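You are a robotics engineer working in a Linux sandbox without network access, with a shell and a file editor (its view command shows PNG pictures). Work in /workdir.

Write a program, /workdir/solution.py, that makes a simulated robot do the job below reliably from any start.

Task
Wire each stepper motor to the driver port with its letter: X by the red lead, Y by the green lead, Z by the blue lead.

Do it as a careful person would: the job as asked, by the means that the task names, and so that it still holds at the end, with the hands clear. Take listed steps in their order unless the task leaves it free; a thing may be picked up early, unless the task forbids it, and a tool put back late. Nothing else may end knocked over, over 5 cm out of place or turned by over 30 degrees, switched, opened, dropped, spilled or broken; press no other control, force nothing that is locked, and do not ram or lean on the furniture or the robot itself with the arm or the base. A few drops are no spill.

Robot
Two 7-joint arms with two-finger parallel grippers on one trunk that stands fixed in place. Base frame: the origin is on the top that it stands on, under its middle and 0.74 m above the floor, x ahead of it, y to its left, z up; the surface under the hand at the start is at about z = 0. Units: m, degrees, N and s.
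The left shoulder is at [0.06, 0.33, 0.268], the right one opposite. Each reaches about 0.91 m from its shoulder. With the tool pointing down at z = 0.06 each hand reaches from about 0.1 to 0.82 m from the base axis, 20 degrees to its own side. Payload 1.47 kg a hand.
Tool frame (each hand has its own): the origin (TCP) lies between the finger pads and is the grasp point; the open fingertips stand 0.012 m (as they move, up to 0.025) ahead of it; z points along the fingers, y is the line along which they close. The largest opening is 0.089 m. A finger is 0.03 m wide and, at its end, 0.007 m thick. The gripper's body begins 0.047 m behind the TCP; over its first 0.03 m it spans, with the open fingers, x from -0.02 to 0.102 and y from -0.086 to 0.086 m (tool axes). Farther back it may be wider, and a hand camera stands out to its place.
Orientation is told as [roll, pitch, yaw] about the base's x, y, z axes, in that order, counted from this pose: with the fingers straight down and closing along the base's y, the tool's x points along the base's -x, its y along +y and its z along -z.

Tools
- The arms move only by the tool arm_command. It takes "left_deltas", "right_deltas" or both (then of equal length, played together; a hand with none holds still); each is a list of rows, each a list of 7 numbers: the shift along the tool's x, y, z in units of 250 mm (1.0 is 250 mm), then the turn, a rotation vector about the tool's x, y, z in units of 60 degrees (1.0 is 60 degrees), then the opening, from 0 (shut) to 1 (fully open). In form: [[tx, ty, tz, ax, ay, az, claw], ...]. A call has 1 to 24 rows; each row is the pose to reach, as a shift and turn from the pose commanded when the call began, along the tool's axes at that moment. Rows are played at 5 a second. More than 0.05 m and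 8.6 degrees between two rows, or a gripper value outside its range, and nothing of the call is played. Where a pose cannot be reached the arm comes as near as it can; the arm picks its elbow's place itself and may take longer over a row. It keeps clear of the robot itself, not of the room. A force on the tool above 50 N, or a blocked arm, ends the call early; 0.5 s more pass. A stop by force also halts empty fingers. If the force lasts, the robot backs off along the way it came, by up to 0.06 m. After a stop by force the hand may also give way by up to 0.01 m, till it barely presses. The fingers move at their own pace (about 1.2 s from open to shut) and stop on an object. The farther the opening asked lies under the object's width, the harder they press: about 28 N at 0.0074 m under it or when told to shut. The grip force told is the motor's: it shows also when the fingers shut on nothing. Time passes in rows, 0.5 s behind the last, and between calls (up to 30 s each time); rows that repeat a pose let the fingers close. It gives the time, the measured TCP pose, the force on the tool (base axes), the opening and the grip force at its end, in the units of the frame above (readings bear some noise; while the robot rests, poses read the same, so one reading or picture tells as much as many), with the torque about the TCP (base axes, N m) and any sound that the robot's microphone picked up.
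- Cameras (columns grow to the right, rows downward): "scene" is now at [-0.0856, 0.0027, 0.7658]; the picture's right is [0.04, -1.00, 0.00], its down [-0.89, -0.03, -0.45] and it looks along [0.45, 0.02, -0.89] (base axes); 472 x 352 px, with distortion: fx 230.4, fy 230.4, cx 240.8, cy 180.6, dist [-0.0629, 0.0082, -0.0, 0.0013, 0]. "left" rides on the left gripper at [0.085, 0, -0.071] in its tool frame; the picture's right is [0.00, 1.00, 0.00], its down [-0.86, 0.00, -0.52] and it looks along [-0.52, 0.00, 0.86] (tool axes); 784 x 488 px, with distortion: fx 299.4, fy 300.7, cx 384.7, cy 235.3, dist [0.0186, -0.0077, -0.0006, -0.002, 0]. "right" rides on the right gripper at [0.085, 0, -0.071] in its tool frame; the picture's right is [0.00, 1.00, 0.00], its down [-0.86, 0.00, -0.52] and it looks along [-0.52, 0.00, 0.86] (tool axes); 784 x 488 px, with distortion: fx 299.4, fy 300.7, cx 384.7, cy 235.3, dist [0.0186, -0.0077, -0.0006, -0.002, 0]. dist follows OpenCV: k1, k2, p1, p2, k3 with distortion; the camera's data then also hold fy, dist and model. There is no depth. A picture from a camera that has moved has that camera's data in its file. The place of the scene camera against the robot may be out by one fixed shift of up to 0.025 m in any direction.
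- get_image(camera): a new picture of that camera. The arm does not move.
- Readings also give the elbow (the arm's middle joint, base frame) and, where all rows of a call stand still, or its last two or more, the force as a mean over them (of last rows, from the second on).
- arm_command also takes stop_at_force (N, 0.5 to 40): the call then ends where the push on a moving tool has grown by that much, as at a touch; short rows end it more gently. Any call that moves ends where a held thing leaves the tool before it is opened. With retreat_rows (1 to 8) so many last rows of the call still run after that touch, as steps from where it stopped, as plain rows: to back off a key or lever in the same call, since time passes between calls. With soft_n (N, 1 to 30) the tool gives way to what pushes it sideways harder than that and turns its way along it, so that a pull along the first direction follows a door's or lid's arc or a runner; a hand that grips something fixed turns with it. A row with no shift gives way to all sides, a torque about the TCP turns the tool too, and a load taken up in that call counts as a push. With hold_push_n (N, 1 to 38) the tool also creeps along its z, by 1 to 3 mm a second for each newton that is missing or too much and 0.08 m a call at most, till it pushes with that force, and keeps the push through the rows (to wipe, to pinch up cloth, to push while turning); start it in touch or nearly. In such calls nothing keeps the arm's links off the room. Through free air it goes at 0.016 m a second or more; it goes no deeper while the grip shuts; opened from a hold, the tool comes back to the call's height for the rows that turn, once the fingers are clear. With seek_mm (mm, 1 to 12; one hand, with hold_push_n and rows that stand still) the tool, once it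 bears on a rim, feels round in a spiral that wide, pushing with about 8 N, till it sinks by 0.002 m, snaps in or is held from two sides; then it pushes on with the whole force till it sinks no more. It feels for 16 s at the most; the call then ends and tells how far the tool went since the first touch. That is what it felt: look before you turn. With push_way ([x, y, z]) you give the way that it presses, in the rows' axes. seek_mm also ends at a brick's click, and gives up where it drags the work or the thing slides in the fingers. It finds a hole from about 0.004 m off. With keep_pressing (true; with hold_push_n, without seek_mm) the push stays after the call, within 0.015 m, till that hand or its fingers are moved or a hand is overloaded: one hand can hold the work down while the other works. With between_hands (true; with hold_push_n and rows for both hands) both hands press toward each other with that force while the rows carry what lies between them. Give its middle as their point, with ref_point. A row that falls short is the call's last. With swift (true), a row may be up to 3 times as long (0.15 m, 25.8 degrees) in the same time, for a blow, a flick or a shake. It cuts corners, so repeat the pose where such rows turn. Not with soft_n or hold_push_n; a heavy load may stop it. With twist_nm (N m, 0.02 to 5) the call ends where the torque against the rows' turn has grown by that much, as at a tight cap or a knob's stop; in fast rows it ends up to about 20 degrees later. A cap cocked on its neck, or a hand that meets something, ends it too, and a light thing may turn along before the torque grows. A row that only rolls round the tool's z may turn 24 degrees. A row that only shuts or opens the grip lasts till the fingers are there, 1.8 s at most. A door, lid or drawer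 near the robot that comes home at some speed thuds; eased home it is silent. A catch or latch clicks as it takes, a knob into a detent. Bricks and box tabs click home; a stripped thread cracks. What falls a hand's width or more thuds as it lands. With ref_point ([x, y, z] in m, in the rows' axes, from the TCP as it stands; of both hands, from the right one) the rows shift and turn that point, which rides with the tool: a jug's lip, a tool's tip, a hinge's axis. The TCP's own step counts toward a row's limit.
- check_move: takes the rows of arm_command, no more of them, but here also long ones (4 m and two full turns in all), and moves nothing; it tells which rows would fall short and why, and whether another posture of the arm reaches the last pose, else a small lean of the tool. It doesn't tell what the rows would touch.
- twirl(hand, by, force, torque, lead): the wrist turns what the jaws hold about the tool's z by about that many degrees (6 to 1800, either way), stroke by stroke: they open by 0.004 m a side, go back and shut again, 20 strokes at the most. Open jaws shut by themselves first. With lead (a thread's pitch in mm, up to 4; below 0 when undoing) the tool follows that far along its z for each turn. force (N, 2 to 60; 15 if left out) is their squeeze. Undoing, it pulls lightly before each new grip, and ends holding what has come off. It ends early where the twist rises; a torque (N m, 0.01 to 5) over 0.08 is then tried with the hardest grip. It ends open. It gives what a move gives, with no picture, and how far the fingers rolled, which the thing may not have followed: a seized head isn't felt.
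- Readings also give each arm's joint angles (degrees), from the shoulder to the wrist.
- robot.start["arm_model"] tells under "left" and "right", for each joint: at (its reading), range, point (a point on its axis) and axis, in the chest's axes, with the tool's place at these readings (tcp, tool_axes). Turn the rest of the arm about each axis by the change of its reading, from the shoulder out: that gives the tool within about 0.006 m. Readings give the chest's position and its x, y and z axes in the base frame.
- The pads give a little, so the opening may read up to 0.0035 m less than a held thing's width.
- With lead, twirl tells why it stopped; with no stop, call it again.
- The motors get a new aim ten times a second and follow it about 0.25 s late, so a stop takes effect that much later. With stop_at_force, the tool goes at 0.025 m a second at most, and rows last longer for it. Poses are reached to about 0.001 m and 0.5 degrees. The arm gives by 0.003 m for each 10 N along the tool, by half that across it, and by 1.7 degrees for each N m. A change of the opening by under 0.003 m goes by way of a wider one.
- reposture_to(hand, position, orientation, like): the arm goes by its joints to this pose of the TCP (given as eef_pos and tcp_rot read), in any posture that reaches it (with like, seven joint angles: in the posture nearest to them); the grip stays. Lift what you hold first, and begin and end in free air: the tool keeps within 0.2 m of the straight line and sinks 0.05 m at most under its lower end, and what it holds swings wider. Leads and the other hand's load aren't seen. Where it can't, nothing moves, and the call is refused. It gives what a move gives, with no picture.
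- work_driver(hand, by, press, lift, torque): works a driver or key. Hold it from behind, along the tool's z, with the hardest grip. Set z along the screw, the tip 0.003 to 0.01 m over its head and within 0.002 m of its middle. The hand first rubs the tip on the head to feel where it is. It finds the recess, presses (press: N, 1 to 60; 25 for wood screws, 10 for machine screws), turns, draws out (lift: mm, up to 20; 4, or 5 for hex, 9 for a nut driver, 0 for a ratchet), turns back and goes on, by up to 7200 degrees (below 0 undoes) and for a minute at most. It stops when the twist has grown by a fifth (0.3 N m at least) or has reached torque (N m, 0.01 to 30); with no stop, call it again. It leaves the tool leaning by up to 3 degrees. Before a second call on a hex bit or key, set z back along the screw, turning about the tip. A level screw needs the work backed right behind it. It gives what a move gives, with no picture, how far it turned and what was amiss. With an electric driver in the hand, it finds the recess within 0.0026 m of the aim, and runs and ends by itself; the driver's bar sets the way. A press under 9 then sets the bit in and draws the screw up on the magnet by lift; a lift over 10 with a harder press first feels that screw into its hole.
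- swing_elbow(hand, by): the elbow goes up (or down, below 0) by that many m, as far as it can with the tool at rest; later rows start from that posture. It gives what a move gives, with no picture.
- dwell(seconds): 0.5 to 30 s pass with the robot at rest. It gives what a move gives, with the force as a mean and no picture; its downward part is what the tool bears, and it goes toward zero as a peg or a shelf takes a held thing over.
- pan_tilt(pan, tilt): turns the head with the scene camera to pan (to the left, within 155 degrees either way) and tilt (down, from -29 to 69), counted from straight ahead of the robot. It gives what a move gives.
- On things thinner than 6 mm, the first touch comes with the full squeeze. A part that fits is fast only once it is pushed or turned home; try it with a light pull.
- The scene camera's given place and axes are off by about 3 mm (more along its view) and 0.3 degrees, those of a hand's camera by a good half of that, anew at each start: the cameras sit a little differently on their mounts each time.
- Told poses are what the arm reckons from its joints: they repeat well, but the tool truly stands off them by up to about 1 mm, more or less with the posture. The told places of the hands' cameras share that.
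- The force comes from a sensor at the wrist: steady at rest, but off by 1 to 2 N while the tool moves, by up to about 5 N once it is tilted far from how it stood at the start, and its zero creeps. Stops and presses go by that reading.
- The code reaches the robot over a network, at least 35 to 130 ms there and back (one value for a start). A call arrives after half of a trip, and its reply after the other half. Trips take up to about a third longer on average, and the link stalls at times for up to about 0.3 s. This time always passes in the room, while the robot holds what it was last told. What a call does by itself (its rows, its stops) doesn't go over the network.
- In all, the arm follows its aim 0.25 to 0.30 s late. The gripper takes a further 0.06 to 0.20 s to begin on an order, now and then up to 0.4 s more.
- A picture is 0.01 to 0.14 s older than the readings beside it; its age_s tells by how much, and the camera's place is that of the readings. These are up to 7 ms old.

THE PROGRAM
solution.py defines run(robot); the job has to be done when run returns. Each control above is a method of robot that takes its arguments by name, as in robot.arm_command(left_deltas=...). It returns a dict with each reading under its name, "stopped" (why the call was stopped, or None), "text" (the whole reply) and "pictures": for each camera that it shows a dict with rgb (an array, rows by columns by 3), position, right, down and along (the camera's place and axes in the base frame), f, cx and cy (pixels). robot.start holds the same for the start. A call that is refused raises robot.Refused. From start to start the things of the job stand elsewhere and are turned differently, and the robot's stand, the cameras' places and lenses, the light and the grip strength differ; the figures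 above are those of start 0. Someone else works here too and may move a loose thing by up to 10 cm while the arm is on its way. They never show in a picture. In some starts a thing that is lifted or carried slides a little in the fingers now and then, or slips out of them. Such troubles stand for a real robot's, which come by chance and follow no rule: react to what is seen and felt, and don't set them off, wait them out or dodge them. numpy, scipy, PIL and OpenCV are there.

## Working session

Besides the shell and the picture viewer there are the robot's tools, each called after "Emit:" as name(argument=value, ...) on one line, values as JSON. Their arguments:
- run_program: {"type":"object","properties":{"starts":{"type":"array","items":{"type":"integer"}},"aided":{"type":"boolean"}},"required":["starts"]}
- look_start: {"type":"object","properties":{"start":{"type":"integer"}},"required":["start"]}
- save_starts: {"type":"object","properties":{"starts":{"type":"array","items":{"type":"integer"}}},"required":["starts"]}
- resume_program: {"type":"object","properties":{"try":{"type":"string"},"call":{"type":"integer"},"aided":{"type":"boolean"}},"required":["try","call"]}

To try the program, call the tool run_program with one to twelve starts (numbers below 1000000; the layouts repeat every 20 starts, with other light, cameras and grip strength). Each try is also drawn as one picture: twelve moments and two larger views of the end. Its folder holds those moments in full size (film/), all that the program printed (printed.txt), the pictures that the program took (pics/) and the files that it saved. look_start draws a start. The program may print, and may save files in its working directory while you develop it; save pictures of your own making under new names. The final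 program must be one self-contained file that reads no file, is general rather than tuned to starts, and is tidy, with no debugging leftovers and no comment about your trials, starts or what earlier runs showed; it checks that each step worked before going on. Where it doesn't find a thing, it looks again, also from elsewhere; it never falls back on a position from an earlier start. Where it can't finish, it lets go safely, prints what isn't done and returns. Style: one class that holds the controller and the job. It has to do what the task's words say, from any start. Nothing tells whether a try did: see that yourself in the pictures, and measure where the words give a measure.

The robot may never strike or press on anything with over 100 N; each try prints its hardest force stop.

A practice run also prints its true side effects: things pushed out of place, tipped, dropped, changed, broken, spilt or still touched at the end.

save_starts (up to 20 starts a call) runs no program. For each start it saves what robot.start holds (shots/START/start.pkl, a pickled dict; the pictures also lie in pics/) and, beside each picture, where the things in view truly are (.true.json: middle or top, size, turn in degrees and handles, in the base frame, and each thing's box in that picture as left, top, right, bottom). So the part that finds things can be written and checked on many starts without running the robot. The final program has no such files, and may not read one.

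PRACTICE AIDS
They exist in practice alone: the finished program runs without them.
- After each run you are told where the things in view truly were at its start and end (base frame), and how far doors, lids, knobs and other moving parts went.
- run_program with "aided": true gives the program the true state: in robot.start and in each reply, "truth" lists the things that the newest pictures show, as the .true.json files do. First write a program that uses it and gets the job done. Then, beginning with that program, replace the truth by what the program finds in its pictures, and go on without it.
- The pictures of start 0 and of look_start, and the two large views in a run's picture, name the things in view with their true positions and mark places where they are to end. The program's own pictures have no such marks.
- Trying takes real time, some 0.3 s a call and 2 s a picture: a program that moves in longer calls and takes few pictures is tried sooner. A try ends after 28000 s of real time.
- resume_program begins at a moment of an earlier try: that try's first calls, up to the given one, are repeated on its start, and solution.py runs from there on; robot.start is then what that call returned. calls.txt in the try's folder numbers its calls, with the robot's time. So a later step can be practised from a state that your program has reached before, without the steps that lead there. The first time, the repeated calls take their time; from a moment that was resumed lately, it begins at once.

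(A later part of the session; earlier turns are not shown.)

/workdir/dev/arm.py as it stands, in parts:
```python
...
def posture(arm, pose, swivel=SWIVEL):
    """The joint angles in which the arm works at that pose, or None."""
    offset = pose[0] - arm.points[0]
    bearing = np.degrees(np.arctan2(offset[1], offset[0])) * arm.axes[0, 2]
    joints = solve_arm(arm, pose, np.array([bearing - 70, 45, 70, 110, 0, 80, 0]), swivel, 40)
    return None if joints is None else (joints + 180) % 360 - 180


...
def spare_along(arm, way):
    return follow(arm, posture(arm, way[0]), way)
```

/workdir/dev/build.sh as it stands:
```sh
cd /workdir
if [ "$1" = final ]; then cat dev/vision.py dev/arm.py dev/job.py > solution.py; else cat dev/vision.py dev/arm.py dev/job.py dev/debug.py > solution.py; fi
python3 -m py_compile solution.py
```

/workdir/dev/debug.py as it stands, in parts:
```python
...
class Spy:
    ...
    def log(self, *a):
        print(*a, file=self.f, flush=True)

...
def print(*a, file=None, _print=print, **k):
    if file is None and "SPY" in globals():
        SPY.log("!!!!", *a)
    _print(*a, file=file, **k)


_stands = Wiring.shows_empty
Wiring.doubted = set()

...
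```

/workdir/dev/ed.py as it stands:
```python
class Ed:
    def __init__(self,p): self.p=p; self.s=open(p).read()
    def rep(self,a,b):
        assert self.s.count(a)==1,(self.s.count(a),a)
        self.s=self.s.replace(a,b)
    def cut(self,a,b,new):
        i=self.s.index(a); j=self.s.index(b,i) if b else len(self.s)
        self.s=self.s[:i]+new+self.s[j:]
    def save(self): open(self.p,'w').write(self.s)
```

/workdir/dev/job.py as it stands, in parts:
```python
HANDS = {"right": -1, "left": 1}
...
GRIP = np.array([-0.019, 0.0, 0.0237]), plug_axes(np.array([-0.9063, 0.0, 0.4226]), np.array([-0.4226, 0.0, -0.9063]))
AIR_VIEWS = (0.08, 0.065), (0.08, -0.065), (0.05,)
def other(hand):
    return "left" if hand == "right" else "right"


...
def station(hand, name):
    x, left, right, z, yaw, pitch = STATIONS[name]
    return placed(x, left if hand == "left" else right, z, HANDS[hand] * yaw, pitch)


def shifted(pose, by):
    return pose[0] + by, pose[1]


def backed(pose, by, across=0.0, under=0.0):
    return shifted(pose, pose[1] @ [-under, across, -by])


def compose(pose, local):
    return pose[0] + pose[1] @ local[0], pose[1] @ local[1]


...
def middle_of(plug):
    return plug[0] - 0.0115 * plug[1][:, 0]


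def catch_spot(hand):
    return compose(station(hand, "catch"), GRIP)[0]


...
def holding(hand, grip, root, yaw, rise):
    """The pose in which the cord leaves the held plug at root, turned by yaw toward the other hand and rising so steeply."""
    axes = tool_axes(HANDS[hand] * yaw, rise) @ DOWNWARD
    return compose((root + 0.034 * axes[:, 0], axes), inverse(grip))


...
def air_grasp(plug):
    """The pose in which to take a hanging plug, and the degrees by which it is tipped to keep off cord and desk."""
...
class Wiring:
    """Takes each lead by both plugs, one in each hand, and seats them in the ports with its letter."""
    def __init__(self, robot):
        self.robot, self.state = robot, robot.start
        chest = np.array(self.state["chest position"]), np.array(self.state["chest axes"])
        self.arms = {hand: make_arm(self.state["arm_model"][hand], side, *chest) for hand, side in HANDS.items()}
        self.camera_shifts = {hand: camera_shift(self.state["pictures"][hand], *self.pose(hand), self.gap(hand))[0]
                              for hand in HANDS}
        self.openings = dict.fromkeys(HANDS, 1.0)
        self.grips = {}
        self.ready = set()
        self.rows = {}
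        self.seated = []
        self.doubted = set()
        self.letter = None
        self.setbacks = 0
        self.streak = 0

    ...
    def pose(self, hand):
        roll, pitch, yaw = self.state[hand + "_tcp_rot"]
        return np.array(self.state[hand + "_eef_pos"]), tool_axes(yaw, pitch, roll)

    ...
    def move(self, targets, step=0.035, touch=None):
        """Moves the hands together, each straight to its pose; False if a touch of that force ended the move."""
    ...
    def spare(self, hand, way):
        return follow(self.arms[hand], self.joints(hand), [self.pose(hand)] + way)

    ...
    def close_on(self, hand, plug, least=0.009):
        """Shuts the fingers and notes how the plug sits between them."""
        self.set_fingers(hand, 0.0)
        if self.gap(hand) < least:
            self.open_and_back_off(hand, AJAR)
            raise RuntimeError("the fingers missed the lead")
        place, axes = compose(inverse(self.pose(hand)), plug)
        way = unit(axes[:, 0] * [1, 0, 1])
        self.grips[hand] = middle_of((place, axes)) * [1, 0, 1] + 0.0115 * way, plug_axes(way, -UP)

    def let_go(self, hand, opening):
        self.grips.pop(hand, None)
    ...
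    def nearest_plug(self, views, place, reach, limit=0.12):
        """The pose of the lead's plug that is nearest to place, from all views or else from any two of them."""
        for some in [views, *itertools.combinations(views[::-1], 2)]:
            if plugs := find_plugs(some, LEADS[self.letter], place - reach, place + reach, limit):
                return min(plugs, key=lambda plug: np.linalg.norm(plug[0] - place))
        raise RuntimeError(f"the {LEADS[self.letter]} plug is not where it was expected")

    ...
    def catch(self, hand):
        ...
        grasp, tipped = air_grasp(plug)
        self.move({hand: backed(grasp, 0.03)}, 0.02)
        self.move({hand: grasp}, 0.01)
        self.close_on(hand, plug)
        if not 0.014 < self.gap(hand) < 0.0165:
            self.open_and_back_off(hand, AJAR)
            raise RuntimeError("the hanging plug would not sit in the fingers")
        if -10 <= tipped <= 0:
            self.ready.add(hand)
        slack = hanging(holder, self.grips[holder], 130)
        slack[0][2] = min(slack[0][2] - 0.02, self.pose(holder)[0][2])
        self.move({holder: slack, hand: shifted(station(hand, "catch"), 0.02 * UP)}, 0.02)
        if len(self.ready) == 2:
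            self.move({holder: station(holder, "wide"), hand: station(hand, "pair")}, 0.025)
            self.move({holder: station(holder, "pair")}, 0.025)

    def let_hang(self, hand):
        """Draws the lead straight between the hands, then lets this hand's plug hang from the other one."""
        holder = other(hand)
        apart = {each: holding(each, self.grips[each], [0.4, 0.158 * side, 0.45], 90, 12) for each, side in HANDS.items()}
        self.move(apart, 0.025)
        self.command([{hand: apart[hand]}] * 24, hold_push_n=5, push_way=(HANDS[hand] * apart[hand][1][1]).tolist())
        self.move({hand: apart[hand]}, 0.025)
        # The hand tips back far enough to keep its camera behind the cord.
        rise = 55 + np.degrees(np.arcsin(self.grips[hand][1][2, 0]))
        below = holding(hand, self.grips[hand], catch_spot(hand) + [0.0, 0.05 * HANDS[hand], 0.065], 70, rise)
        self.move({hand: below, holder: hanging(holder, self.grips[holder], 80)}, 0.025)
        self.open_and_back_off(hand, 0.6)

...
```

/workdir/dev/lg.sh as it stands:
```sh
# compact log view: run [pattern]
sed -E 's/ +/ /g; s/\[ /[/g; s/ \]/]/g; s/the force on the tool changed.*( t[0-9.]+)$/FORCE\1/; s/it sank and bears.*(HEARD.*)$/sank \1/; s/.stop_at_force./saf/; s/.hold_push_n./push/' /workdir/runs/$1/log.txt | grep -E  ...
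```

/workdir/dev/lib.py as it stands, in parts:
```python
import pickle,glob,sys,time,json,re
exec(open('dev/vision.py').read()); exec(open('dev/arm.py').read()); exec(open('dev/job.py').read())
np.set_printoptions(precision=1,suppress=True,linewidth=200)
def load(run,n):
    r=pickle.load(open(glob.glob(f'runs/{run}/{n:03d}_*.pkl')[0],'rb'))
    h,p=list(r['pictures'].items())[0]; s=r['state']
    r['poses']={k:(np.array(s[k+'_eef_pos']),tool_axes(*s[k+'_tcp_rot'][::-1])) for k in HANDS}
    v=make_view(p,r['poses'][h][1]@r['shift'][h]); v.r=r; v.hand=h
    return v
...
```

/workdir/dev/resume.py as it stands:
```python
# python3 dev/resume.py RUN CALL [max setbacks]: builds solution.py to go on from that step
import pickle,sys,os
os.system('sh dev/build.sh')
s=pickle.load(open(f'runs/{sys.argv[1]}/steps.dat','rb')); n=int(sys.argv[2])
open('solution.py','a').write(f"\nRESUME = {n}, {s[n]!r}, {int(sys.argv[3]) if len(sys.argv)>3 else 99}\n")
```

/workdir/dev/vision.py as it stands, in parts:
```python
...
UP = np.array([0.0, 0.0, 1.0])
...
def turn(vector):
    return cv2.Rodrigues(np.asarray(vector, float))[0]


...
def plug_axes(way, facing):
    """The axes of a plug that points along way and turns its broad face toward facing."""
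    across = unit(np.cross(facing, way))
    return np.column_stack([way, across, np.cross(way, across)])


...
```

View /workdir/runs/028_start119/film.png

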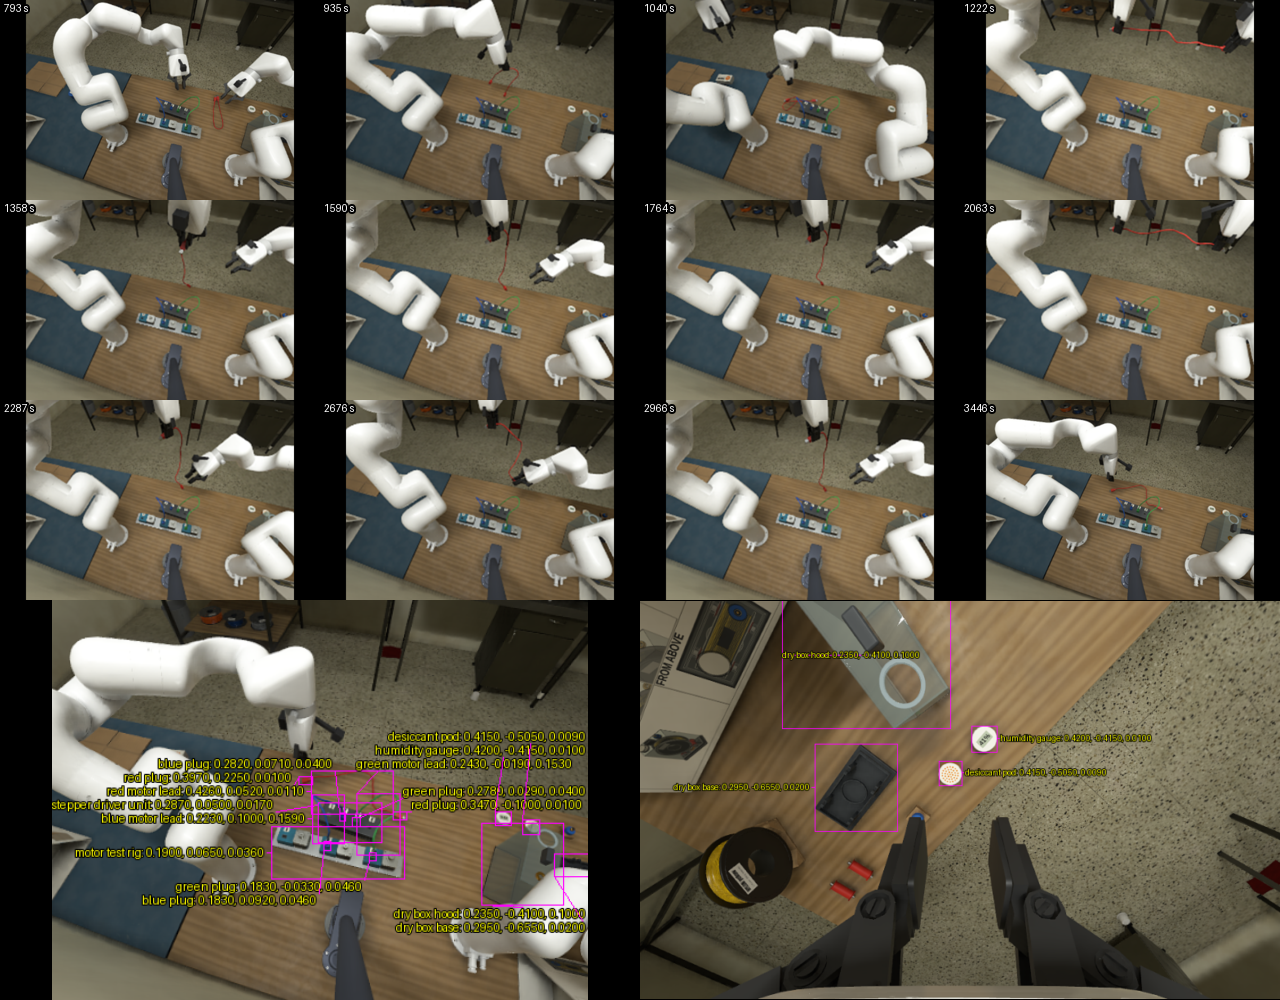

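```bash
cd /workdir; sh dev/lg.sh 028_start119 "." 210 | awk '/^STEP 1106/{p=1} /^STEP 1163/{p=0} p' | grep -v mind_elbow; sh dev/lg.sh 028_start119 "STEP|!!!!" 60 | tail -42 | awk '{printf "%s | ", $0} END{print ""}' | sed 's/seated[^|]*//g'
```

```text
STEP 1106 X grips left ready left seated ('Z', 'motor') ('Z', 'driver') ('Y', 'motor') ('Y', 'driver')
1108 catch>hang l [364.3 109.3 491.6] [0 10 105] F[0.2 -0.7 -0.7] g14.8 j[-77 31 137 92 -19 100 -18] s44 {saf: 7.0} t1759.0
1110 catch>hang l [330.5 99.8 491.8] [0 10 130] F[0.1 -0.7 -0.7] g14.8 j[-86 31 148 97 -18 99 9] s36 {saf: 6.776393202250021} t1761.2
1112 catch>travel r [460.2 -179.8 280.6] [0 65 -50] F[1.3 0.6 0.1] g32.0 j[-62 55 83 101 7 91 -103] s58 t1763.5
1114 catch dwell t1768.2
1116 catch r [506.1 -42.3 230.4] [0 65 -50] F[1.6 0.7 -0.1] g32.0 j[-34 54 66 90 14 80 -106] s49 t1771.0
1117 catch PIC 33 right
 true [([0.373, 0.016, 0.148], -155.0, 29)]
 held left true-believed(tool mm) [-2.5 -0.9 0.7] tilt 55 believed 55.5
1119 catch r [415.1 -118.5 229.9] [0 65 -50] F[1.5 0.6 0.] g32.0 j[-60 42 76 116 19 79 -115] s43 t1773.5
1120 catch PIC 34 right
 true [([0.373, 0.016, 0.148], -155.0, 29)]
 held left true-believed(tool mm) [-2.5 -0.7 0.7] tilt 55 believed 55.5
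 find_plugs [372. 15.1 143.7] a[15.1 -43.3 -88.9] w[90.7 41.8 -4.9] m0.018
1122 catch r [460.2 -79.4 229.8] [-1 65 -50] F[1.6 0.5 -0.4] g32.0 j[-46 48 70 104 16 79 -110] s46 t1775.5
1124 catch>present l [328.4 111.4 492.5] [0 10 140] F[0.1 -1. -0.6] g14.8 j[-91 32 151 99 -19 99 17] s34 {saf: 7.0} t1776.9
1126 catch>present dwell t1780.6
1128 catch r [479.4 17.4 216.7] [-5 53 -59] F[1.3 0.6 0.] g32.0 j[-30 44 66 100 14 66 -98] s41 t1782.9
1129 catch PIC 35 right
 true [([0.377, 0.025, 0.151], -146.0, 30)]
 held left true-believed(tool mm) [-2.8 -0.3 1.4] tilt 55 believed 55.3
1131 catch r [372. -55.3 222.9] [-5 53 -59] F[1. 0. -0.4] g32.0 j[-66 29 91 128 24 64 -108] s32 t1784.8
1133 catch PIC 36 right
 true [([0.377, 0.025, 0.151], -146.0, 30)]
 held left true-believed(tool mm) [-2.8 -0.3 1.4] tilt 55 believed 55.3
1135 catch r [412.6 0.6 202.1] [-4 53 -59] F[1.2 0.3 0.1] g32.0 j[-45 44 79 118 11 57 -97] s45 t1787.6
1136 catch PIC 37 right
 true [([0.377, 0.025, 0.151], -146.0, 30)]
 held left true-believed(tool mm) [-2.8 -0.3 1.4] tilt 55 believed 55.3
 find_plugs [376. 23.6 146.9] a[22.1 -48.9 -84.4] w[86.3 50. -6.4] m0.025
1138 catch r [391.9 0.9 193.5] [-6 52 -65] F[1.1 0.3 0.1] g32.0 j[-51 42 84 126 14 50 -96] s43 t1789.7
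1140 catch r [378.9 22.1 174.9] [-6 52 -65] F[1.1 0.2 0.2] g32.0 j[-46 43 81 128 14 45 -96] s43 t1791.2
1141 catch>close_on>set_fingers r [379.4 21.1 175.] [-7 52 -65] F[0.9 0.2 -0.2] g15.2 j[-46 43 81 128 14 45 -95] s43 t1792.9
1143 catch r [393.3 25.5 192.9] [1 65 -50] F[1.7 0.3 0.2] g15.2 j[-41 55 77 117 12 57 -104] s54 | l [329.7 100.3 471.7] [0 10 130] F[0.1 -0.4 -0.5] g14.8 j[-80 36 145 102 -23 97 14] s43 {saf: 7.0} t1794.6
STEP 1143 X grips left right ready left seated ('Z', 'motor') ('Z', 'driver') ('Y', 'motor') ('Y', 'driver')
1145 let_hang r [395.4 -40.9 283.2] [-7 46 -68] F[0.8 0.5 -0.1] g14.8 j[-69 34 102 122 14 63 -87] s38 | l [353.8 122.8 468.7] [-2 2 117] F[0. -0.9 -0.6] g14.8 j[-74 32 137 95 -24 106 -3] s43 {saf: 7.0} t1799.9
1147 let_hang r [397.1 -107.4 374.9] [-5 26 -79] F[0.8 0.2 -0.2] g14.8 j[-92 31 127 114 1 78 -64] s35 | l [376.8 145.3 465.2] [-2 -5 103] F[0. -1.1 -0.5] g14.8 j[-69 28 129 89 -26 112 -21] s41 {saf: 6.030464028
1149 let_hang r [399.4 -174.1 465.2] [0 7 -90] F[0.5 0.5 -0.3] g14.8 j[-100 25 139 95 -11 99 -51] s30 | l [399.3 168.4 462.1] [0 -13 90] F[-0.1 -1.2 -0.5] g14.8 j[-63 25 120 84 -30 117 -39] s38 {saf: 6.01005050
1151 let_hang r [399.5 -218. 465.3] [0 7 -90] F[0.3 0.5 -0.1] g14.8 j[-89 36 134 96 -21 104 -46] s51 {push: 5} t1817.0
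1153 let_hang r [400.6 -174.4 466.1] [0 7 -90] F[0.2 0.3 0.] g14.8 j[-85 31 133 94 -18 102 -44] s43 {saf: 7.0} t1819.6
1155 let_hang r [394.8 -104.2 337.2] [-2 31 -81] F[0.5 0.2 -0.1] g14.8 j[-82 49 122 125 -14 68 -51] s56 | l [399.6 143.8 476.] [0 -1 85] F[0. -1.1 -0.7] g14.8 j[-61 30 123 84 -27 112 -40] s47 {saf: 7.0} t1826.2
1158 let_hang r [392.3 -35.1 209.3] [0 55 -70] F[0.9 0.1 0.] g14.8 j[-68 55 95 138 0 39 -82] s57 | l [398.5 118.2 492.1] [0 10 80] F[0.2 -0.8 -0.8] g14.8 j[-60 35 123 83 -24 107 -42] s56 {saf: 6.408392021690038
1161 let_hang>open_and_back_off>let_go>set_fingers r [392. -35.3 209.] [0 55 -70] F[1.1 0.4 0.1] g52.8 j[-69 44 95 138 16 41 -96] s46 t1837.8
1163 let_hang>open_and_back_off r [406.4 -74. 238.2] [0 55 -70] F[0.8 0.3 0.2] g52.8 j[-77 44 99 135 14 50 -94] s47 t1839.3
!!!! Setback: a plug slipped out of the fingers. | STEP 1267 X grips left ready left | STEP 1307 X grips left right ready left | STEP 1327 X grips left ready left | STEP 1368 X grips left right ready left | STEP 1389 X grips left ready left | STEP 1430 X grips left right ready left | !!!! Setback: a plug slipped out of the fingers. | STEP 1436 X grips left ready left | STEP 1474 X grips left right ready left | !!!! Setback: a plug slipped out of the fingers. | STEP 1483 X grips left ready left | STEP 1525 X grips left right ready left | !!!! Setback: a plug slipped out of the fingers. | STEP 1528 X grips left ready left | STEP 1567 X grips left right ready left | STEP 1589 X grips left ready left | STEP 1631 X grips left right ready left | STEP 1652 X grips left ready left | STEP 1693 X grips left right ready left | STEP 1714 X grips left ready left | STEP 1755 X grips left right ready left | STEP 1776 X grips left ready left | STEP 1818 X grips left right ready left | !!!! Setback: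 a plug slipped out of the fingers. | STEP 1823 X grips left ready left | STEP 1860 X grips left right ready left | STEP 1880 X grips left ready left | !!!! Setback: the red plug is not where it was expected. | STEP 1892 X grips left ready left | STEP 1928 X grips left right ready left | STEP 1953 X grips left ready left | STEP 1991 X grips left right ready left | STEP 2014 X grips left ready left | STEP 2051 X grips left right ready left | STEP 2076 X grips left ready left | STEP 2113 X grips left right ready left | STEP 2137 X grips left ready left | STEP 2174 X grips left right ready left | !!!! Setback: a plug slipped out of the fingers. | !!!! Not done: the red lead is not in the motor's X port. | !!!! Not done: the red lead is not in the driver's X port. | 
```

```bash
cd /workdir; for r in 025_start106 025_start108 025_start117 025_start118 028_start119; do sh dev/lg.sh $r "let_hang.*push" 130 | head -6; done; cat > dev/t42.py <<'E'
exec(open('dev/lib.py').read())
run=sys.argv[1]
st=pickle.load(open('shots/19/start.pkl','rb'))
steps=pickle.load(open(f'runs/{run}/steps.dat','rb'))
J=Wiring.__new__(Wiring); vars(J).update(pickle.loads(list(steps.values())[0]))
for n in map(int,sys.argv[2:]):
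    a,b=load(run,n),load(run,n+1); hand=a.hand; holder=other(hand)
    J.state=dict(b.r['state']); J.letter='X'
    plug=J.nearest_plug([a,b],catch_spot(hand),np.array([0.15,0.15,0.1]))
    J.state[hand+'_joint angles']=posture(J.arms[hand],station(hand,'watch')); J.state[hand+'_eef_pos']=station(hand,'watch')[0]; J.state[hand+'_tcp_rot']=[0,65,50*HANDS[hand]]
    print(n,'tilt',np.degrees(np.arccos(-plug[1][2,0])).round(),plug[1][:,0]*100,plug[1][:,2]*100)
    spot=catch_spot(hand); spot[2] = np.clip(plug[0][2], spot[2] - 0.01, spot[2] + 0.02); opts=[]
    for spin, sign in itertools.product(range(-170, 171, 10), (1, -1)):
        change = turn(np.radians(spin) * UP)
        motion = spot - change @ plug[0], change
        hold, offered = compose(motion, J.pose(holder)), compose(motion, (plug[0], plug[1] * [1, sign, sign]))
        grasp, tipped = air_grasp(offered)
        stray = np.degrees(np.arccos(np.clip(grasp[1][:, 2] @ station(hand, "catch")[1][:, 2], -1, 1)))
        if stray < 60:
            way = [backed(grasp, *offset) for offset in AIR_VIEWS] + [grasp]
            s1,s2=J.spare(holder, [hold]), J.spare(hand, way)
            steep = max(-grasp[1][2, 2] - 0.5, 0)
            opts.append(f'({spin} s{sign} t{tipped} dn{np.degrees(np.arcsin(-grasp[1][2,2])):.0f} st{stray:.0f} sp{s1:.0f},{s2:.0f} = {3 * min(s1,s2, 15) - stray - abs(spin) / 10 - 150 * steep - 50 * bool(tipped):.0f})')
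    print('   ',' '.join(opts))
E
ls runs/028_start119/*.pkl | head -20 | xargs -n1 basename | tr '\n' ' '; python3 dev/t42.py 028_start119 6 11 33
```

```text
122 let_hang l [400.3 224.6 376.4] [0 -9 -90] F[-0.4 -0.2 -0.5] g15.1 j[-103 40 136 116 -19 88 128] s45 {push: 5} t145.3
346 let_hang l [399.7 222.9 376.7] [0 -9 -90] F[-0.4 -0.5 -0.7] g15.1 j[-99 42 135 116 -21 90 132] s49 {push: 5} t427.9
567 let_hang l [399.7 223.6 377.2] [0 -9 -90] F[-0.8 -0.6 -0.4] g15.1 j[-99 43 135 116 -22 89 131] s49 {push: 5} t708.5
119 let_hang l [399.7 227.2 376.4] [0 -10 -90] F[0.4 -0.5 0.] g15.1 j[-104 40 137 117 -18 88 128] s45 {push: 5} t143.4
333 let_hang l [400.7 225.2 377.1] [0 -10 -90] F[0.5 -0.4 -0.1] g15.1 j[-99 43 135 116 -21 89 131] s49 {push: 5} t422.5
552 let_hang r [399.5 -227. 377.8] [0 -11 90] F[0.1 0.3 0.] g15.1 j[-102 42 136 117 -19 88 129] s48 {push: 5} t717.5
115 let_hang l [399.4 226.5 376.5] [0 -10 -90] F[0. -0.5 -0.2] g15.2 j[-105 39 137 117 -18 88 127] s43 {push: 5} t148.2
347 let_hang r [400.5 -229.4 375.7] [0 -10 90] F[0.4 0.3 0.4] g15.2 j[-106 39 137 117 -17 88 126] s42 {push: 5} t452.1
627 let_hang r [400.1 -227. 375.9] [0 -10 90] F[0.4 0.5 0.2] g15.2 j[-101 42 135 117 -21 89 130] s48 {push: 5} t823.6
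112 let_hang l [399.6 227.5 376.5] [0 -8 -90] F[0. 0. 0.2] g15.3 j[-98 43 135 116 -23 91 132] s50 {push: 5} t139.3
339 let_hang r [400.3 -225.1 376.] [0 -10 90] F[0.6 0.7 -0.2] g15.3 j[-105 39 137 116 -17 88 128] s43 {push: 5} t419.0
562 let_hang r [399.8 -225.8 376.7] [0 -10 90] F[0.7 0.6 -0.4] g15.3 j[-106 39 137 117 -16 87 127] s42 {push: 5} t688.5
789 let_hang r [400. -231.8 467.5] [0 -8 90] F[0.3 0.1 -0.8] g13.2 j[-96 35 136 96 -18 103 129] s48 {push: 5} t1222.1
843 let_hang r [399.8 -224.4 465.2] [0 12 -90] F[0.6 0. -0.6] g14.8 j[-95 37 136 98 -17 101 -49] s51 {push: 5} t1320.6
905 let_hang r [400.4 -219.5 464.8] [0 7 -90] F[0.5 0.3 -0.7] g14.8 j[-89 36 134 96 -21 104 -47] s50 {push: 5} t1412.4
962 let_hang r [400.2 -218.7 463.6] [0 7 -90] F[0.7 0.5 -0.3] g14.8 j[-89 37 134 96 -21 104 -46] s51 {push: 5} t1521.2
1031 let_hang r [400.1 -214.2 463.9] [0 2 -90] F[0.6 0.4 -0.5] g14.8 j[-82 36 133 94 -26 108 -43] s52 {push: 5} t1646.2
1093 let_hang r [400. -214.6 464.3] [0 2 -90] F[0.6 0.3 -0.1] g14.8 j[-83 35 133 94 -25 108 -43] s50 {push: 5} t1733.3
001_catch_l.pkl 002_catch_l.pkl 003_catch_l.pkl 004_catch_l.pkl 005_catch_l.pkl 006_catch_r.pkl 007_catch_r.pkl 008_catch_r.pkl 009_catch_r.pkl 010_catch_r.pkl 011_catch_r.pkl 012_catch_r.pkl 013_catch_r.pkl 014_catch_r.pkl 015_catch_r.pkl 016_catch_r.pkl 017_catch_r.pkl 018_catch_r.pkl 019_catch_r.pkl 020_catch_r.pkl 6 tilt 38.0 [ 49.9 -36.7 -78.5] [ 58.2 -53.   61.7]
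    (-170 s-1 t-10 dn-3 st34 sp0,0 = -101) (-160 s-1 t-10 dn-3 st40 sp0,0 = -106) (-150 s-1 t-10 dn-3 st48 sp0,0 = -113) (-140 s-1 t-10 dn-3 st56 sp0,0 = -120) (-70 s1 t25 dn38 st54 sp30,0 = -128) (-60 s1 t25 dn38 st46 sp32,0 = -119) (-50 s1 t25 dn38 st38 sp32,0 = -111) (-40 s1 t25 dn38 st30 sp30,6 = -85) (-30 s1 t25 dn38 st23 sp28,18 = -49) (-20 s1 t25 dn38 st17 sp27,30 = -41) (-10 s1 t25 dn38 st13 sp27,41 = -37) (0 s1 t25 dn38 st15 sp28,43 = -37) (10 s1 t25 dn38 st20 sp31,43 = -43) (20 s1 t25 dn38 st27 sp32,26 = -51) (30 s1 t25 dn38 st34 sp30,0 = -105) (40 s1 t25 dn38 st42 sp28,0 = -114) (50 s1 t25 dn38 st50 sp27,0 = -123) (60 s1 t25 dn38 st58 sp26,0 = -131) (120 s-1 t-10 dn-3 st56 sp0,0 = -118) (130 s-1 t-10 dn-3 st48 sp0,10 = -111) (140 s-1 t-10 dn-3 st41 sp0,23 = -105) (150 s-1 t-10 dn-3 st34 sp0,33 = -99) (160 s-1 t-10 dn-3 st30 sp0,41 = -96) (170 s-1 t-10 dn-3 st28 sp0,47 = -95)
11 tilt 31.0 [ 37.9 -34.1 -86. ] [-79.4  35.8 -49.2]
    (-170 s1 t0 dn-5 st43 sp0,0 = -60) (-160 s1 t0 dn-5 st50 sp0,0 = -66) (-150 s1 t0 dn-5 st59 sp0,0 = -74) (-90 s-1 t15 dn39 st54 sp27,0 = -133) (-80 s-1 t15 dn39 st46 sp28,0 = -124) (-70 s-1 t15 dn39 st38 sp30,0 = -115) (-60 s-1 t15 dn39 st31 sp31,6 = -89) (-50 s-1 t15 dn39 st24 sp33,18 = -54) (-40 s-1 t15 dn39 st18 sp32,30 = -47) (-30 s-1 t15 dn39 st14 sp29,41 = -43) (-20 s-1 t15 dn39 st16 sp28,42 = -43) (-10 s-1 t15 dn39 st21 sp28,41 = -47) (0 s-1 t15 dn39 st27 sp29,23 = -52) (10 s-1 t15 dn39 st35 sp31,0 = -106) (20 s-1 t15 dn39 st42 sp33,0 = -114) (30 s-1 t15 dn39 st50 sp31,0 = -123) (40 s-1 t15 dn39 st58 sp29,0 = -132) (110 s1 t0 dn-5 st55 sp0,0 = -66) (120 s1 t0 dn-5 st47 sp0,0 = -59) (130 s1 t0 dn-5 st40 sp0,13 = -53) (140 s1 t0 dn-5 st34 sp0,22 = -48) (150 s1 t0 dn-5 st31 sp0,30 = -46) (160 s1 t0 dn-5 st30 sp0,36 = -46) (170 s1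 t0 dn-5 st32 sp0,26 = -49)
33 tilt 27.0 [ 15.1 -43.3 -88.9] [ 39.3 -79.9  45.6]
    (-170 s-1 t0 dn-2 st28 sp0,38 = -45) (-160 s-1 t0 dn-2 st28 sp0,43 = -44) (-150 s-1 t0 dn-2 st31 sp0,17 = -46) (-140 s-1 t0 dn-2 st36 sp0,0 = -50) (-130 s-1 t0 dn-2 st43 sp0,0 = -56) (-120 s-1 t0 dn-2 st51 sp0,0 = -63) (-110 s-1 t0 dn-2 st60 sp0,0 = -71) (-50 s1 t15 dn37 st54 sp28,0 = -125) (-40 s1 t15 dn37 st46 sp29,0 = -116) (-30 s1 t15 dn37 st39 sp31,0 = -107) (-20 s1 t15 dn37 st31 sp31,3 = -88) (-10 s1 t15 dn37 st23 sp31,16 = -45) (0 s1 t15 dn37 st16 sp30,28 = -37) (10 s1 t15 dn37 st12 sp29,40 = -34) (20 s1 t15 dn37 st13 sp28,43 = -36) (30 s1 t15 dn37 st19 sp29,43 = -42) (40 s1 t15 dn37 st26 sp30,25 = -50) (50 s1 t15 dn37 st34 sp31,0 = -104) (60 s1 t15 dn37 st41 sp31,0 = -113) (70 s1 t15 dn37 st49 sp29,0 = -122) (80 s1 t15 dn37 st57 sp28,0 = -131) (140 s-1 t0 dn-2 st60 sp0,0 = -74) (150 s-1 t0 dn-2 st51 sp0,0 = -66) (160 s-1 t0 dn-2 st44 sp0,10 = -60) (170 s-1 t0 dn-2 st36 sp0,22 = -53)
```

```bash
cd /workdir; cat > dev/t43.py <<'E'
import re,glob,sys
for f in sorted(sum([glob.glob(f'runs/{r}_*/log.txt') for r in sys.argv[1:]],[])):
    out=[];cur=None
    for l in open(f):
        if l.startswith('STEP'):
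            m=re.match(r'STEP \d+ (\S+) grips(.*)ready(.*)seated',l); g,r=m.group(2).split(),m.group(3).split()
            cur=f"{m.group(1)}{len(g)}{len(r)}"; seen=False
            if len(g)==2: out.append('.' if len(r) else 'N'); out.append('RR' if len(r)==2 else '')
        m=re.match(r'\s+true \[\(\[(.*?)\], (\S+), (\d+)\)',l)
        if m and not seen: seen=True; out.append(f" {cur}:{m.group(3)}")
    print(f.split('/')[1],''.join(out))
E
python3 dev/t43.py 022 023 025
```

```text
Traceback (most recent call last):
  File "/workdir/dev/t43.py", line 10, in <module>
    if m and not seen: seen=True; out.append(f" {cur}:{m.group(3)}")
                 ^^^^
NameError: name 'seen' is not defined
```

```bash
cd /workdir; sed -i 's/out=\[\];cur=None/out=[];cur=None;seen=False/' dev/t43.py; python3 dev/t43.py 022 023 025
```

```text
022_start100  None:33
022_start101  None:6
022_start102  None:6
022_start103  None:6
022_start104  None:29
022_start105  None:24
022_start107  None:3
022_start110  None:11
023_start101  Z10:6. Z11:8 Z11:9.RR Y10:9 Y10:9 Y10:8 Y10:8 Y10:9 Y10:9. Y11:35 Y11:35.RR X10:7. X11:9.RR
023_start105  Z10:24. Z11:38.RR Y10:7. Y11:22.RR X10:8. X11:7.RR
023_start112  Z10:6. Z11:8.RR Y10:1 Y10:1 Y10:3 Y10:2 Y10:2 Y10:2. Y11:9.RR X10:6. X11:8.RR
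023_start113  Z10:6. Z11:8.RR Y10:8. Y11:9.RR X10:8. X11:9.RR
023_start114  Z10:8. Z11:22.RR Y10:18. Y11:45 Y11:43 Y11:45 Y11:45 Y11:43 Y10:27. Y11:41.RR. Y11:12.RR X10:4. X11:13.RR
023_start115  Z10:3. Z11:17.RR Y10:29 Y10:29 Y10:30 Y10:29 Y10:28 Y10:30. Y11:11. Y11:25 Y11:46 Y11:11.RR.
025_start106  Z10:17. Z11:6.RR Y10:8. Y11:8.RR X10:8. X11:8.RR
025_start108  Z10:6. Z11:9.RR Y10:8. Y11:8.RR X10:8. X11:10.RR
025_start109  Z10:8. Z10:7. Z10:7 Z10:7. Z11:12.RR Z11:22. Z11:20 Z11:21 Z11:21 Z11:21 Z11:21 Z10:21N Z10:38. Z11:21.RR Y10:8.
025_start111  Z10:16. Z11:33.RR Y10:6. Y11:8.RR X10:8. X11:7.RR
025_start116  Z10:12. Z11:2.RR Y10:8. Y11:8.RR X10:7 X10:6. X11:10.RR
025_start117  Z10:33. Z11:19.RR Y10:15. Y11:4 Y11:3.RR X10:7. X11:10.RR
025_start118  Z10:4. Z11:19.RR Y10:8. Y11:8.RR X10:8. X11:7.RR
025_start119  Z10:8. Z11:7.RR Y10:19. Y10:21. Y10:21. Y11:6.RR
```

```bash
cd /workdir; python3 - <<'E'
exec(open('dev/ed.py').read())
e=Ed('dev/job.py')
e.rep('''        self.ready = set()
''','''        self.bends = {}
        self.ready = set()
''')
e.rep('''        self.grips[hand] = middle_of((place, axes)) * [1, 0, 1] + 0.0115 * way, plug_axes(way, -UP)
''','''        self.grips[hand] = middle_of((place, axes)) * [1, 0, 1] + 0.0115 * way, plug_axes(way, -UP)
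        self.bends[hand] = 0.0
''')
e.rep('''            self.ready.add(hand)
        slack =''','''            self.ready.add(hand)
        elif tipped > 0:
            self.bends[hand] = min(np.degrees(np.arcsin(plug[1][2, 2])), 40.0)
        slack =''')
e.rep('''        if len(self.ready) == 2:
            self.move({holder: station(holder, "wide")''','''        if hand not in self.ready:
            raise RuntimeError("the plug hung askew and has to be taken anew")
        if holder in self.ready:
            self.move({holder: station(holder, "wide")''')
e.rep('''        """Draws the lead straight between the hands, then lets this hand's plug hang from the other one."""
        holder = other(hand)
        apart = {each: holding(each, self.grips[each], [0.4, 0.158 * side, 0.45], 90, 12) for each, side in HANDS.items()}
''','''        """Draws the lead straight, against any bend behind a plug, then lets this hand's plug hang from the other one."""
        holder = other(hand)
        apart = {each: holding(each, self.grips[each], [0.4, 0.158 * side, 0.45], 90, 12 + self.bends[each])
                 for each, side in HANDS.items()}
''')
e.save()
e=Ed('dev/debug.py')
e.rep('Wiring.doubted = set()','Wiring.doubted = set(); Wiring.bends = {"left": 0.0, "right": 30.0}')
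e.save()
E
cat > dev/t44.py <<'E'
exec(open('dev/lib.py').read())
steps=pickle.load(open(f'runs/028_start119/steps.dat','rb'))
J=Wiring.__new__(Wiring); vars(J).update(pickle.loads(steps[1143]))
for hand,side in HANDS.items():
  for tip in (5,15,25,35):
    a=np.radians(25-tip); way=np.array([-np.cos(a),0,np.sin(a)]); grip=(middle_of(GRIP)+0.0115*way,plug_axes(way,-UP))
    out=[]
    for rise in (12,30,42,52):
        ap=holding(hand,grip,[0.4,0.158*side,0.45],90,rise)
        below = holding(hand, grip, catch_spot(hand) + [0.0, 0.05 * side, 0.065], 70, 55+25-tip)
        out.append(round(spare_along(J.arms[hand],[station(hand,'catch'),ap,shifted(ap,[0,0.07*side,0]),ap,below])))
    print(hand,tip,out)
E
python3 dev/t44.py; python3 dev/resume.py 028_start119 1143 5
```

```text
right 5 [30, 31, 31, 31]
right 15 [31, 31, 31, 31]
right 25 [32, 32, 32, 32]
right 35 [33, 33, 33, 33]
left 5 [30, 31, 31, 31]
left 15 [31, 31, 31, 31]
left 25 [32, 32, 32, 32]
left 35 [33, 33, 33, 33]
```

Emit:
resume_program(try="028_start119", call=1143, aided=true)

```text
start 119: the program ran to its end; ended at 2506 s after 482 calls; force stops 0; side effects: none; picture: runs/029_start119/film.png
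truly, at the start (base frame, m): red motor lead middle [0.328, -0.203, 0.003]; red plug middle [0.437, -0.138, 0.007], turned -71.0 degrees; red plug middle [0.454, -0.187, 0.007], turned -71.0 degrees; green motor lead middle [0.35, 0.052, 0.003]; green plug middle [0.382, -0.062, 0.007], turned -163.0 degrees; green plug middle [0.332, -0.077, 0.007], turned -163.0 degrees; blue motor lead middle [0.315, 0.313, 0.003]; blue plug middle [0.427, 0.372, 0.007], turned -74.0 degrees; blue plug middle [0.441, 0.322, 0.007], turned -74.0 degrees; stepper driver unit middle [0.287, 0.05, 0.017], turned 84.0 degrees; dry box hood middle [0.235, -0.41, 0.1], turned 165.0 degrees; humidity gauge middle [0.42, -0.415, 0.01], turned 90.0 degrees; motor test rig middle [0.19, 0.065, 0.036], turned 90.0 degrees
truly, at the end (base frame, m): red motor lead middle [0.442, -0.011, 0.016]; red plug middle [0.392, 0.103, 0.009], turned -90.0 degrees; red plug middle [0.395, -0.162, 0.008], turned -16.0 degrees; green motor lead middle [0.243, -0.019, 0.153]; green plug middle [0.278, 0.029, 0.04], turned 84.0 degrees; green plug middle [0.183, -0.033, 0.046], turned 89.0 degrees; blue motor lead middle [0.223, 0.1, 0.159]; blue plug middle [0.183, 0.092, 0.046], turned 90.0 degrees; blue plug middle [0.282, 0.071, 0.04], turned 84.0 degrees; stepper driver unit middle [0.287, 0.05, 0.017], turned 84.0 degrees; motor test rig middle [0.19, 0.065, 0.036], turned 90.0 degrees; humidity gauge middle [0.42, -0.415, 0.01], turned 90.0 degrees; dry box hood middle [0.235, -0.41, 0.1], turned 165.0 degrees; desiccant pod middle [0.415, -0.505, 0.009], turned 90.0 degrees
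Setback: a plug slipped out of the fingers.
Setback: the plug hung askew and has to be taken anew.
Setback: a plug slipped out of the fingers.
Setback: the plug hung askew and has to be taken anew.
Setback: the plug hung askew and has to be taken anew.
Setback: the plug hung askew and has to be taken anew.
Setback: the plug hung askew and has to be taken anew.
Not done: the red lead is not in the motor's X port.
Not done: the red lead is not in the driver's X port.
```

```bash
cd /workdir; uptime; nproc; ls -l --time-style=full-iso runs/029_start119 | awk '{print $7,$9}' | cut -c1-8,19- | sed -n '1,60p' | tr '\n' ';'; echo; python3 dev/t43.py 029; sh dev/lg.sh 029_start119 "STEP|!!!!|let_hang |cpu" 150 | sed 's/seated.*//' | head -70
```

```text
 00:44:23 up 16:02,  0 users,  load average: 0.09, 0.05, 0.01
2
 ;00:20:41 001_survey_r.pkl;00:20:42 002_survey_l.pkl;00:21:15 003_pick_r.pkl;00:21:21 004_pick_r.pkl;00:21:26 005_pick_r.pkl;00:22:50 006_catch_l.pkl;00:22:55 007_catch_l.pkl;00:23:22 008_catch_l.pkl;00:23:26 009_catch_l.pkl;00:23:30 010_catch_l.pkl;00:26:08 011_catch_r.pkl;00:26:17 012_catch_r.pkl;00:26:44 013_catch_r.pkl;00:26:53 014_catch_r.pkl;00:27:00 015_catch_r.pkl;00:29:32 016_catch_l.pkl;00:29:36 017_catch_l.pkl;00:29:56 018_catch_l.pkl;00:30:06 019_catch_l.pkl;00:30:09 020_catch_l.pkl;00:33:08 021_catch_l.pkl;00:33:13 022_catch_l.pkl;00:33:33 023_catch_l.pkl;00:33:43 024_catch_l.pkl;00:33:46 025_catch_l.pkl;00:36:30 026_catch_l.pkl;00:36:34 027_catch_l.pkl;00:37:06 028_catch_l.pkl;00:37:11 029_catch_l.pkl;00:37:15 030_catch_l.pkl;00:40:01 031_catch_l.pkl;00:40:05 032_catch_l.pkl;00:40:24 033_catch_l.pkl;00:40:35 034_catch_l.pkl;00:40:39 035_catch_l.pkl;00:00:00 calls.txt;00:43:28 film;00:00:00 film.png;00:42:25 log.txt;00:40:39 pics;00:42:25 printed.txt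;23:38:02 solution.py;00:39:38 steps.dat;
029_start119 . X10:48N X10:4. X11:50. X11:49. X11:50. X11:50
STEP 1143 X grips left right ready left 
1145 let_hang r [395.4 -47.6 280.8] [-4 56 -66] F[1.1 0.3 0.2] g0.0 j[-71 40 100 126 18 60 -94] s44 | l [350.4 104. 468.5] [5 11 113] F[0.1 -0.7 -0.5]
!!!! Setback: a plug slipped out of the fingers.
STEP 1147 X grips ready 
STEP 1196 X grips right ready 
!!!! Setback: the plug hung askew and has to be taken anew.
STEP 1255 X grips right left ready 
1257 let_hang r [394.9 -55.7 535.5] [-14 36 -165] F[0.1 0.1 -0.3] g12.8 j[-89 38 151 109 -33 69 43] s39 | l [394.1 11.5 245.6] [8 46 63] F[-0.6 -0.8 -
1260 let_hang r [397. -87.3 518.6] [-20 24 167] F[-0.2 0.5 -0.3] g13.2 j[-97 34 154 106 -28 77 65] s31 | l [395.7 49.9 298.5] [10 26 70] F[-0.1 -0.7 -
1264 let_hang r [397.3 -119.9 501.3] [-19 10 142] F[0. 0.8 -0.2] g13.2 j[-92 33 148 101 -27 88 90] s36 | l [397.6 87.6 351.3] [9 6 76] F[0.1 -1.2 -0.6
1267 let_hang r [399.1 -151.9 483.8] [-12 -2 117] F[0. 0.7 -0.3] g13.2 j[-98 29 145 98 -18 94 108] s33 | l [399. 125.3 403.6] [6 -14 82] F[0. -1.7 -0.
1271 let_hang r [400.5 -184. 466.3] [0 -10 90] F[-0.2 0.9 -0.4] g13.2 j[-93 31 135 96 -14 99 131] s41 | l [399.5 163. 456.] [0 -33 90] F[0. -1.7 -0.5]
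1273 let_hang r [399.8 -205.8 467.5] [0 -10 90] F[0.3 1.1 -0.5] g13.2 j[-95 33 136 96 -15 101 130] s44 {push: 5} t1993.2
1275 let_hang r [399.8 -183.9 466.7] [0 -10 90] F[-0.1 1.1 -0.7] g13.2 j[-93 31 136 96 -14 99 132] s41 {saf: 7.0} t1994.8
1277 let_hang r [396.9 -113.5 335.2] [2 -32 99] F[0.2 0.4 -0.1] g0.0 j[-88 46 123 126 -9 67 122] s51 | l [400. 143.6 457.4] [1 -12 85] F[0.1 -1.3 -0.7
!!!! Setback: a plug slipped out of the fingers.
STEP 1278 X grips left ready 
STEP 1314 X grips left right ready right 
1316 let_hang r [394.9 -39.2 282.5] [-8 39 -68] F[0.2 1.1 -0.9] g14.8 j[-72 20 102 118 21 69 -91] s22 | l [351. 123.2 444.9] [-3 -4 117] F[0.2 -1.2 -0
1319 let_hang r [397.3 -103.5 372.] [-7 13 -79] F[-0.1 1.2 -1.2] g14.8 j[-79 27 122 106 -8 87 -56] s33 | l [375.7 143.1 451.] [-4 -19 104] F[0.1 -1.4 
1323 let_hang r [399.5 -167.4 461.1] [0 -13 -90] F[-0.3 1.7 -1.2] g14.8 j[-74 19 124 85 -25 113 -45] s27 | l [400.1 162.4 456.] [0 -33 90] F[0.1 -2. -
1325 let_hang l [400.7 178.3 457.] [0 -33 90] F[0.3 -1.7 -0.2] g14.8 j[-37 25 105 80 -45 133 -38] s38 {push: 5} t2095.2
1327 let_hang l [399.4 163.3 456.2] [0 -33 90] F[0. -1.6 -0.2] g14.8 j[-31 23 99 78 -44 133 -37] s36 {saf: 7.0} t2096.6
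1329 let_hang r [399.4 -150.7 472.] [0 -5 -87] F[-0.3 1.3 -1.2] g14.8 j[-59 29 121 83 -29 115 -39] s46 | l [394.6 115.9 372.9] [4 -4 84] F[0.4 -1.2 -0
1332 let_hang r [398.9 -134.3 481.3] [0 2 -84] F[-0.1 1.1 -0.9] g14.8 j[-59 33 123 83 -28 111 -39] s53 | l [391.2 67.9 289.] [4 26 78] F[0.1 -0.5 -0.4
1335 let_hang r [399.5 -117.9 491.3] [0 10 -80] F[-0.5 0.9 -1.3] g14.8 j[-57 36 124 83 -26 108 -40] s59 | l [386.5 20.5 207.1] [0 55 70] F[-0.1 -0.1 -
STEP 1340 X grips right ready right 
!!!! Setback: the plug hung askew and has to be taken anew.
STEP 1383 X grips right left ready right 
1385 let_hang r [347.6 -116.1 469.4] [2 4 -120] F[-0.3 1.4 -1.] g14.8 j[-72 35 138 97 -25 104 2] s47 | l [395. 22.3 259.1] [9 41 65] F[0. -0.7 -0.3] g
1388 let_hang r [365. -133.4 467.1] [2 -1 -110] F[-0.5 2.5 -1.4] g14.8 j[-67 32 132 92 -27 110 -10] s46 | l [395.9 68.4 325.] [10 16 73] F[0.2 -1.1 -0
1391 let_hang r [382.8 -150.4 464.1] [1 -7 -100] F[-0.3 1.8 -1.5] g14.8 j[-63 29 126 87 -29 115 -24] s44 | l [398.1 115.3 390.4] [7 -9 80] F[0.3 -1.7 
1394 let_hang r [400.1 -166.7 461.3] [0 -13 -90] F[-0.2 1.9 -1.1] g14.8 j[-58 27 120 84 -33 119 -37] s42 | l [399.6 161.9 456.] [0 -33 90] F[0.3 -1.8 
1396 let_hang l [399.7 176.4 456.7] [0 -33 90] F[0.3 -2. -0.2] g14.8 j[-33 29 106 78 -47 136 -34] s45 {push: 5} t2192.6
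1398 let_hang l [400. 162. 456.3] [0 -33 90] F[0.2 -1.9 0.1] g14.8 j[-28 27 101 76 -47 136 -34] s43 {saf: 7.0} t2193.9
1400 let_hang r [400. -154.6 468.7] [0 -7 -87] F[-0.1 1.8 -1.5] g14.8 j[-58 30 121 83 -31 116 -37] s47 | l [397.5 127. 394.1] [3 -11 84] F[0.4 -1.4 0.
1403 let_hang r [399.4 -142.4 476.3] [-1 -1 -85] F[-0.2 1.7 -1.2] g14.8 j[-57 33 122 83 -30 114 -38] s52 | l [393.4 91.7 331.4] [4 11 81] F[0.2 -0.9 -
1406 let_hang r [398.9 -129.8 484.2] [0 4 -82] F[0. 1.4 -1.2] g14.8 j[-57 35 124 83 -29 111 -38] s57 | l [390.4 55.7 270.1] [4 33 77] F[0.2 -0.5 -0.4]
1410 let_hang r [399.1 -117.9 492.2] [0 10 -80] F[0.3 1.5 -0.9] g14.8 j[-62 33 123 83 -22 106 -43] s53 | l [386.6 20.8 206.6] [0 55 70] F[-0.1 -0.2 -0
STEP 1414 X grips right ready right 
!!!! Setback: the plug hung askew and has to be taken anew.
STEP 1461 X grips right left ready right 
1463 let_hang r [347.6 -116. 468.8] [2 4 -120] F[0.2 1.8 -1.1] g14.8 j[-71 35 138 96 -26 105 3] s48 | l [395.2 22. 258.8] [9 41 65] F[0.2 -1. -0.7] g1
1466 let_hang r [366.3 -133.6 467.2] [2 -1 -110] F[0.1 1.9 -1.3] g14.8 j[-66 33 132 91 -28 110 -9] s48 | l [396.9 68.8 325.] [9 15 73] F[0.4 -1.1 -0.5
1469 let_hang r [382.1 -150.6 463.8] [2 -7 -100] F[-0.2 2. -1.2] g14.8 j[-63 30 126 87 -30 115 -23] s46 | l [398.4 116.4 390.5] [7 -9 80] F[0.3 -1.7 -
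1472 let_hang r [400.3 -167.7 461.3] [0 -13 -90] F[-0.2 2.1 -1.4] g14.8 j[-57 28 120 84 -34 119 -36] s44 | l [399.4 163. 456.2] [0 -33 90] F[-0.1 -2.3
1474 let_hang l [400.4 177.5 456.6] [0 -33 90] F[0.2 -2. 0.1] g14.8 j[-33 28 106 79 -47 135 -35] s44 {push: 5} t2298.0
1476 let_hang l [399.6 162.2 455.2] [0 -33 90] F[0.1 -2. -0.1] g14.8 j[-28 27 101 76 -46 135 -34] s42 {saf: 7.0} t2299.3
1478 let_hang r [399.4 -150.6 471.] [0 -5 -86] F[-0.7 2.2 -1.4] g14.8 j[-57 32 122 83 -32 116 -37] s50 | l [395.7 115.5 372.7] [4 -4 84] F[0.3 -1.4 -0
1481 let_hang r [398.9 -133.9 481.7] [0 2 -83] F[-0.1 2.1 -1.5] g14.8 j[-56 35 123 83 -30 113 -38] s57 | l [390.3 67.4 289.2] [4 26 78] F[0.1 -1. -0.2
1485 let_hang r [399.3 -117.9 492.2] [0 10 -80] F[-0.2 1.8 -1.8] g14.8 j[-61 34 123 83 -23 106 -43] s54 | l [386.8 21.4 206.1] [0 55 70] F[-0.2 -0.4 -
STEP 1489 X grips right ready right 
!!!! Setback: the plug hung askew and has to be taken anew.
STEP 1532 X grips right left ready right 
1534 let_hang r [347.9 -116.7 468.8] [1 4 -120] F[-0.1 2.1 -1.4] g14.8 j[-71 35 137 96 -26 105 3] s48 | l [395.3 21.2 259.4] [9 40 65] F[-0.1 -0.9 -0.
1537 let_hang r [364.9 -133.6 467.5] [2 -1 -110] F[-0.1 2.2 -1.4] g14.8 j[-67 33 132 91 -27 110 -9] s47 | l [397. 68.2 325.3] [10 16 73] F[0. -1.4 -0.
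1540 let_hang r [383.2 -150.9 463.6] [2 -7 -100] F[-0.2 2.4 -1.4] g14.8 j[-62 30 126 87 -30 115 -23] s46 | l [399.2 114.8 390.3] [7 -9 80] F[0.1 -1.6 
1543 let_hang r [400.2 -167.1 461.6] [0 -13 -90] F[-0.3 2.4 -1.6] g14.8 j[-57 28 119 84 -33 119 -36] s44 | l [399.6 161.5 456.7] [0 -33 90] F[0. -2.1 
1545 let_hang l [399.9 175.5 456.3] [0 -33 90] F[0. -2.1 -0.1] g14.8 j[-32 28 105 78 -47 136 -34] s44 {push: 5} t2392.0
1547 let_hang l [399.2 162. 457.] [0 -33 90] F[0. -2. -0.2] g14.8 j[-28 27 102 77 -47 135 -34] s43 {saf: 7.0} t2393.3
1549 let_hang r [400.1 -151. 471.5] [-1 -5 -87] F[-0.2 2.5 -1.7] g14.8 j[-56 31 121 82 -31 116 -37] s50 | l [395.2 114.7 374.1] [3 -4 83] F[0.3 -1.3 0
1552 let_hang r [398.5 -134.3 481.3] [-1 2 -83] F[0.1 2. -1.6] g14.8 j[-56 35 123 83 -30 113 -37] s57 | l [391.3 69. 290.9] [4 25 78] F[-0.1 -0.9 -0.4
1556 let_hang r [398.8 -117.5 492.2] [0 10 -80] F[0. 2. -1.5] g14.8 j[-61 34 124 84 -23 106 -43] s54 | l [386.5 20.2 206.8] [0 55 70] F[-0.2 -0.4 -0.4
STEP 1560 X grips right ready right 
!!!! Setback: the plug hung askew and has to be taken anew.
!!!! Not done: the red lead is not in the motor's X port.
!!!! Not done: the red lead is not in the driver's X port.
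cpu 29.804731955
```

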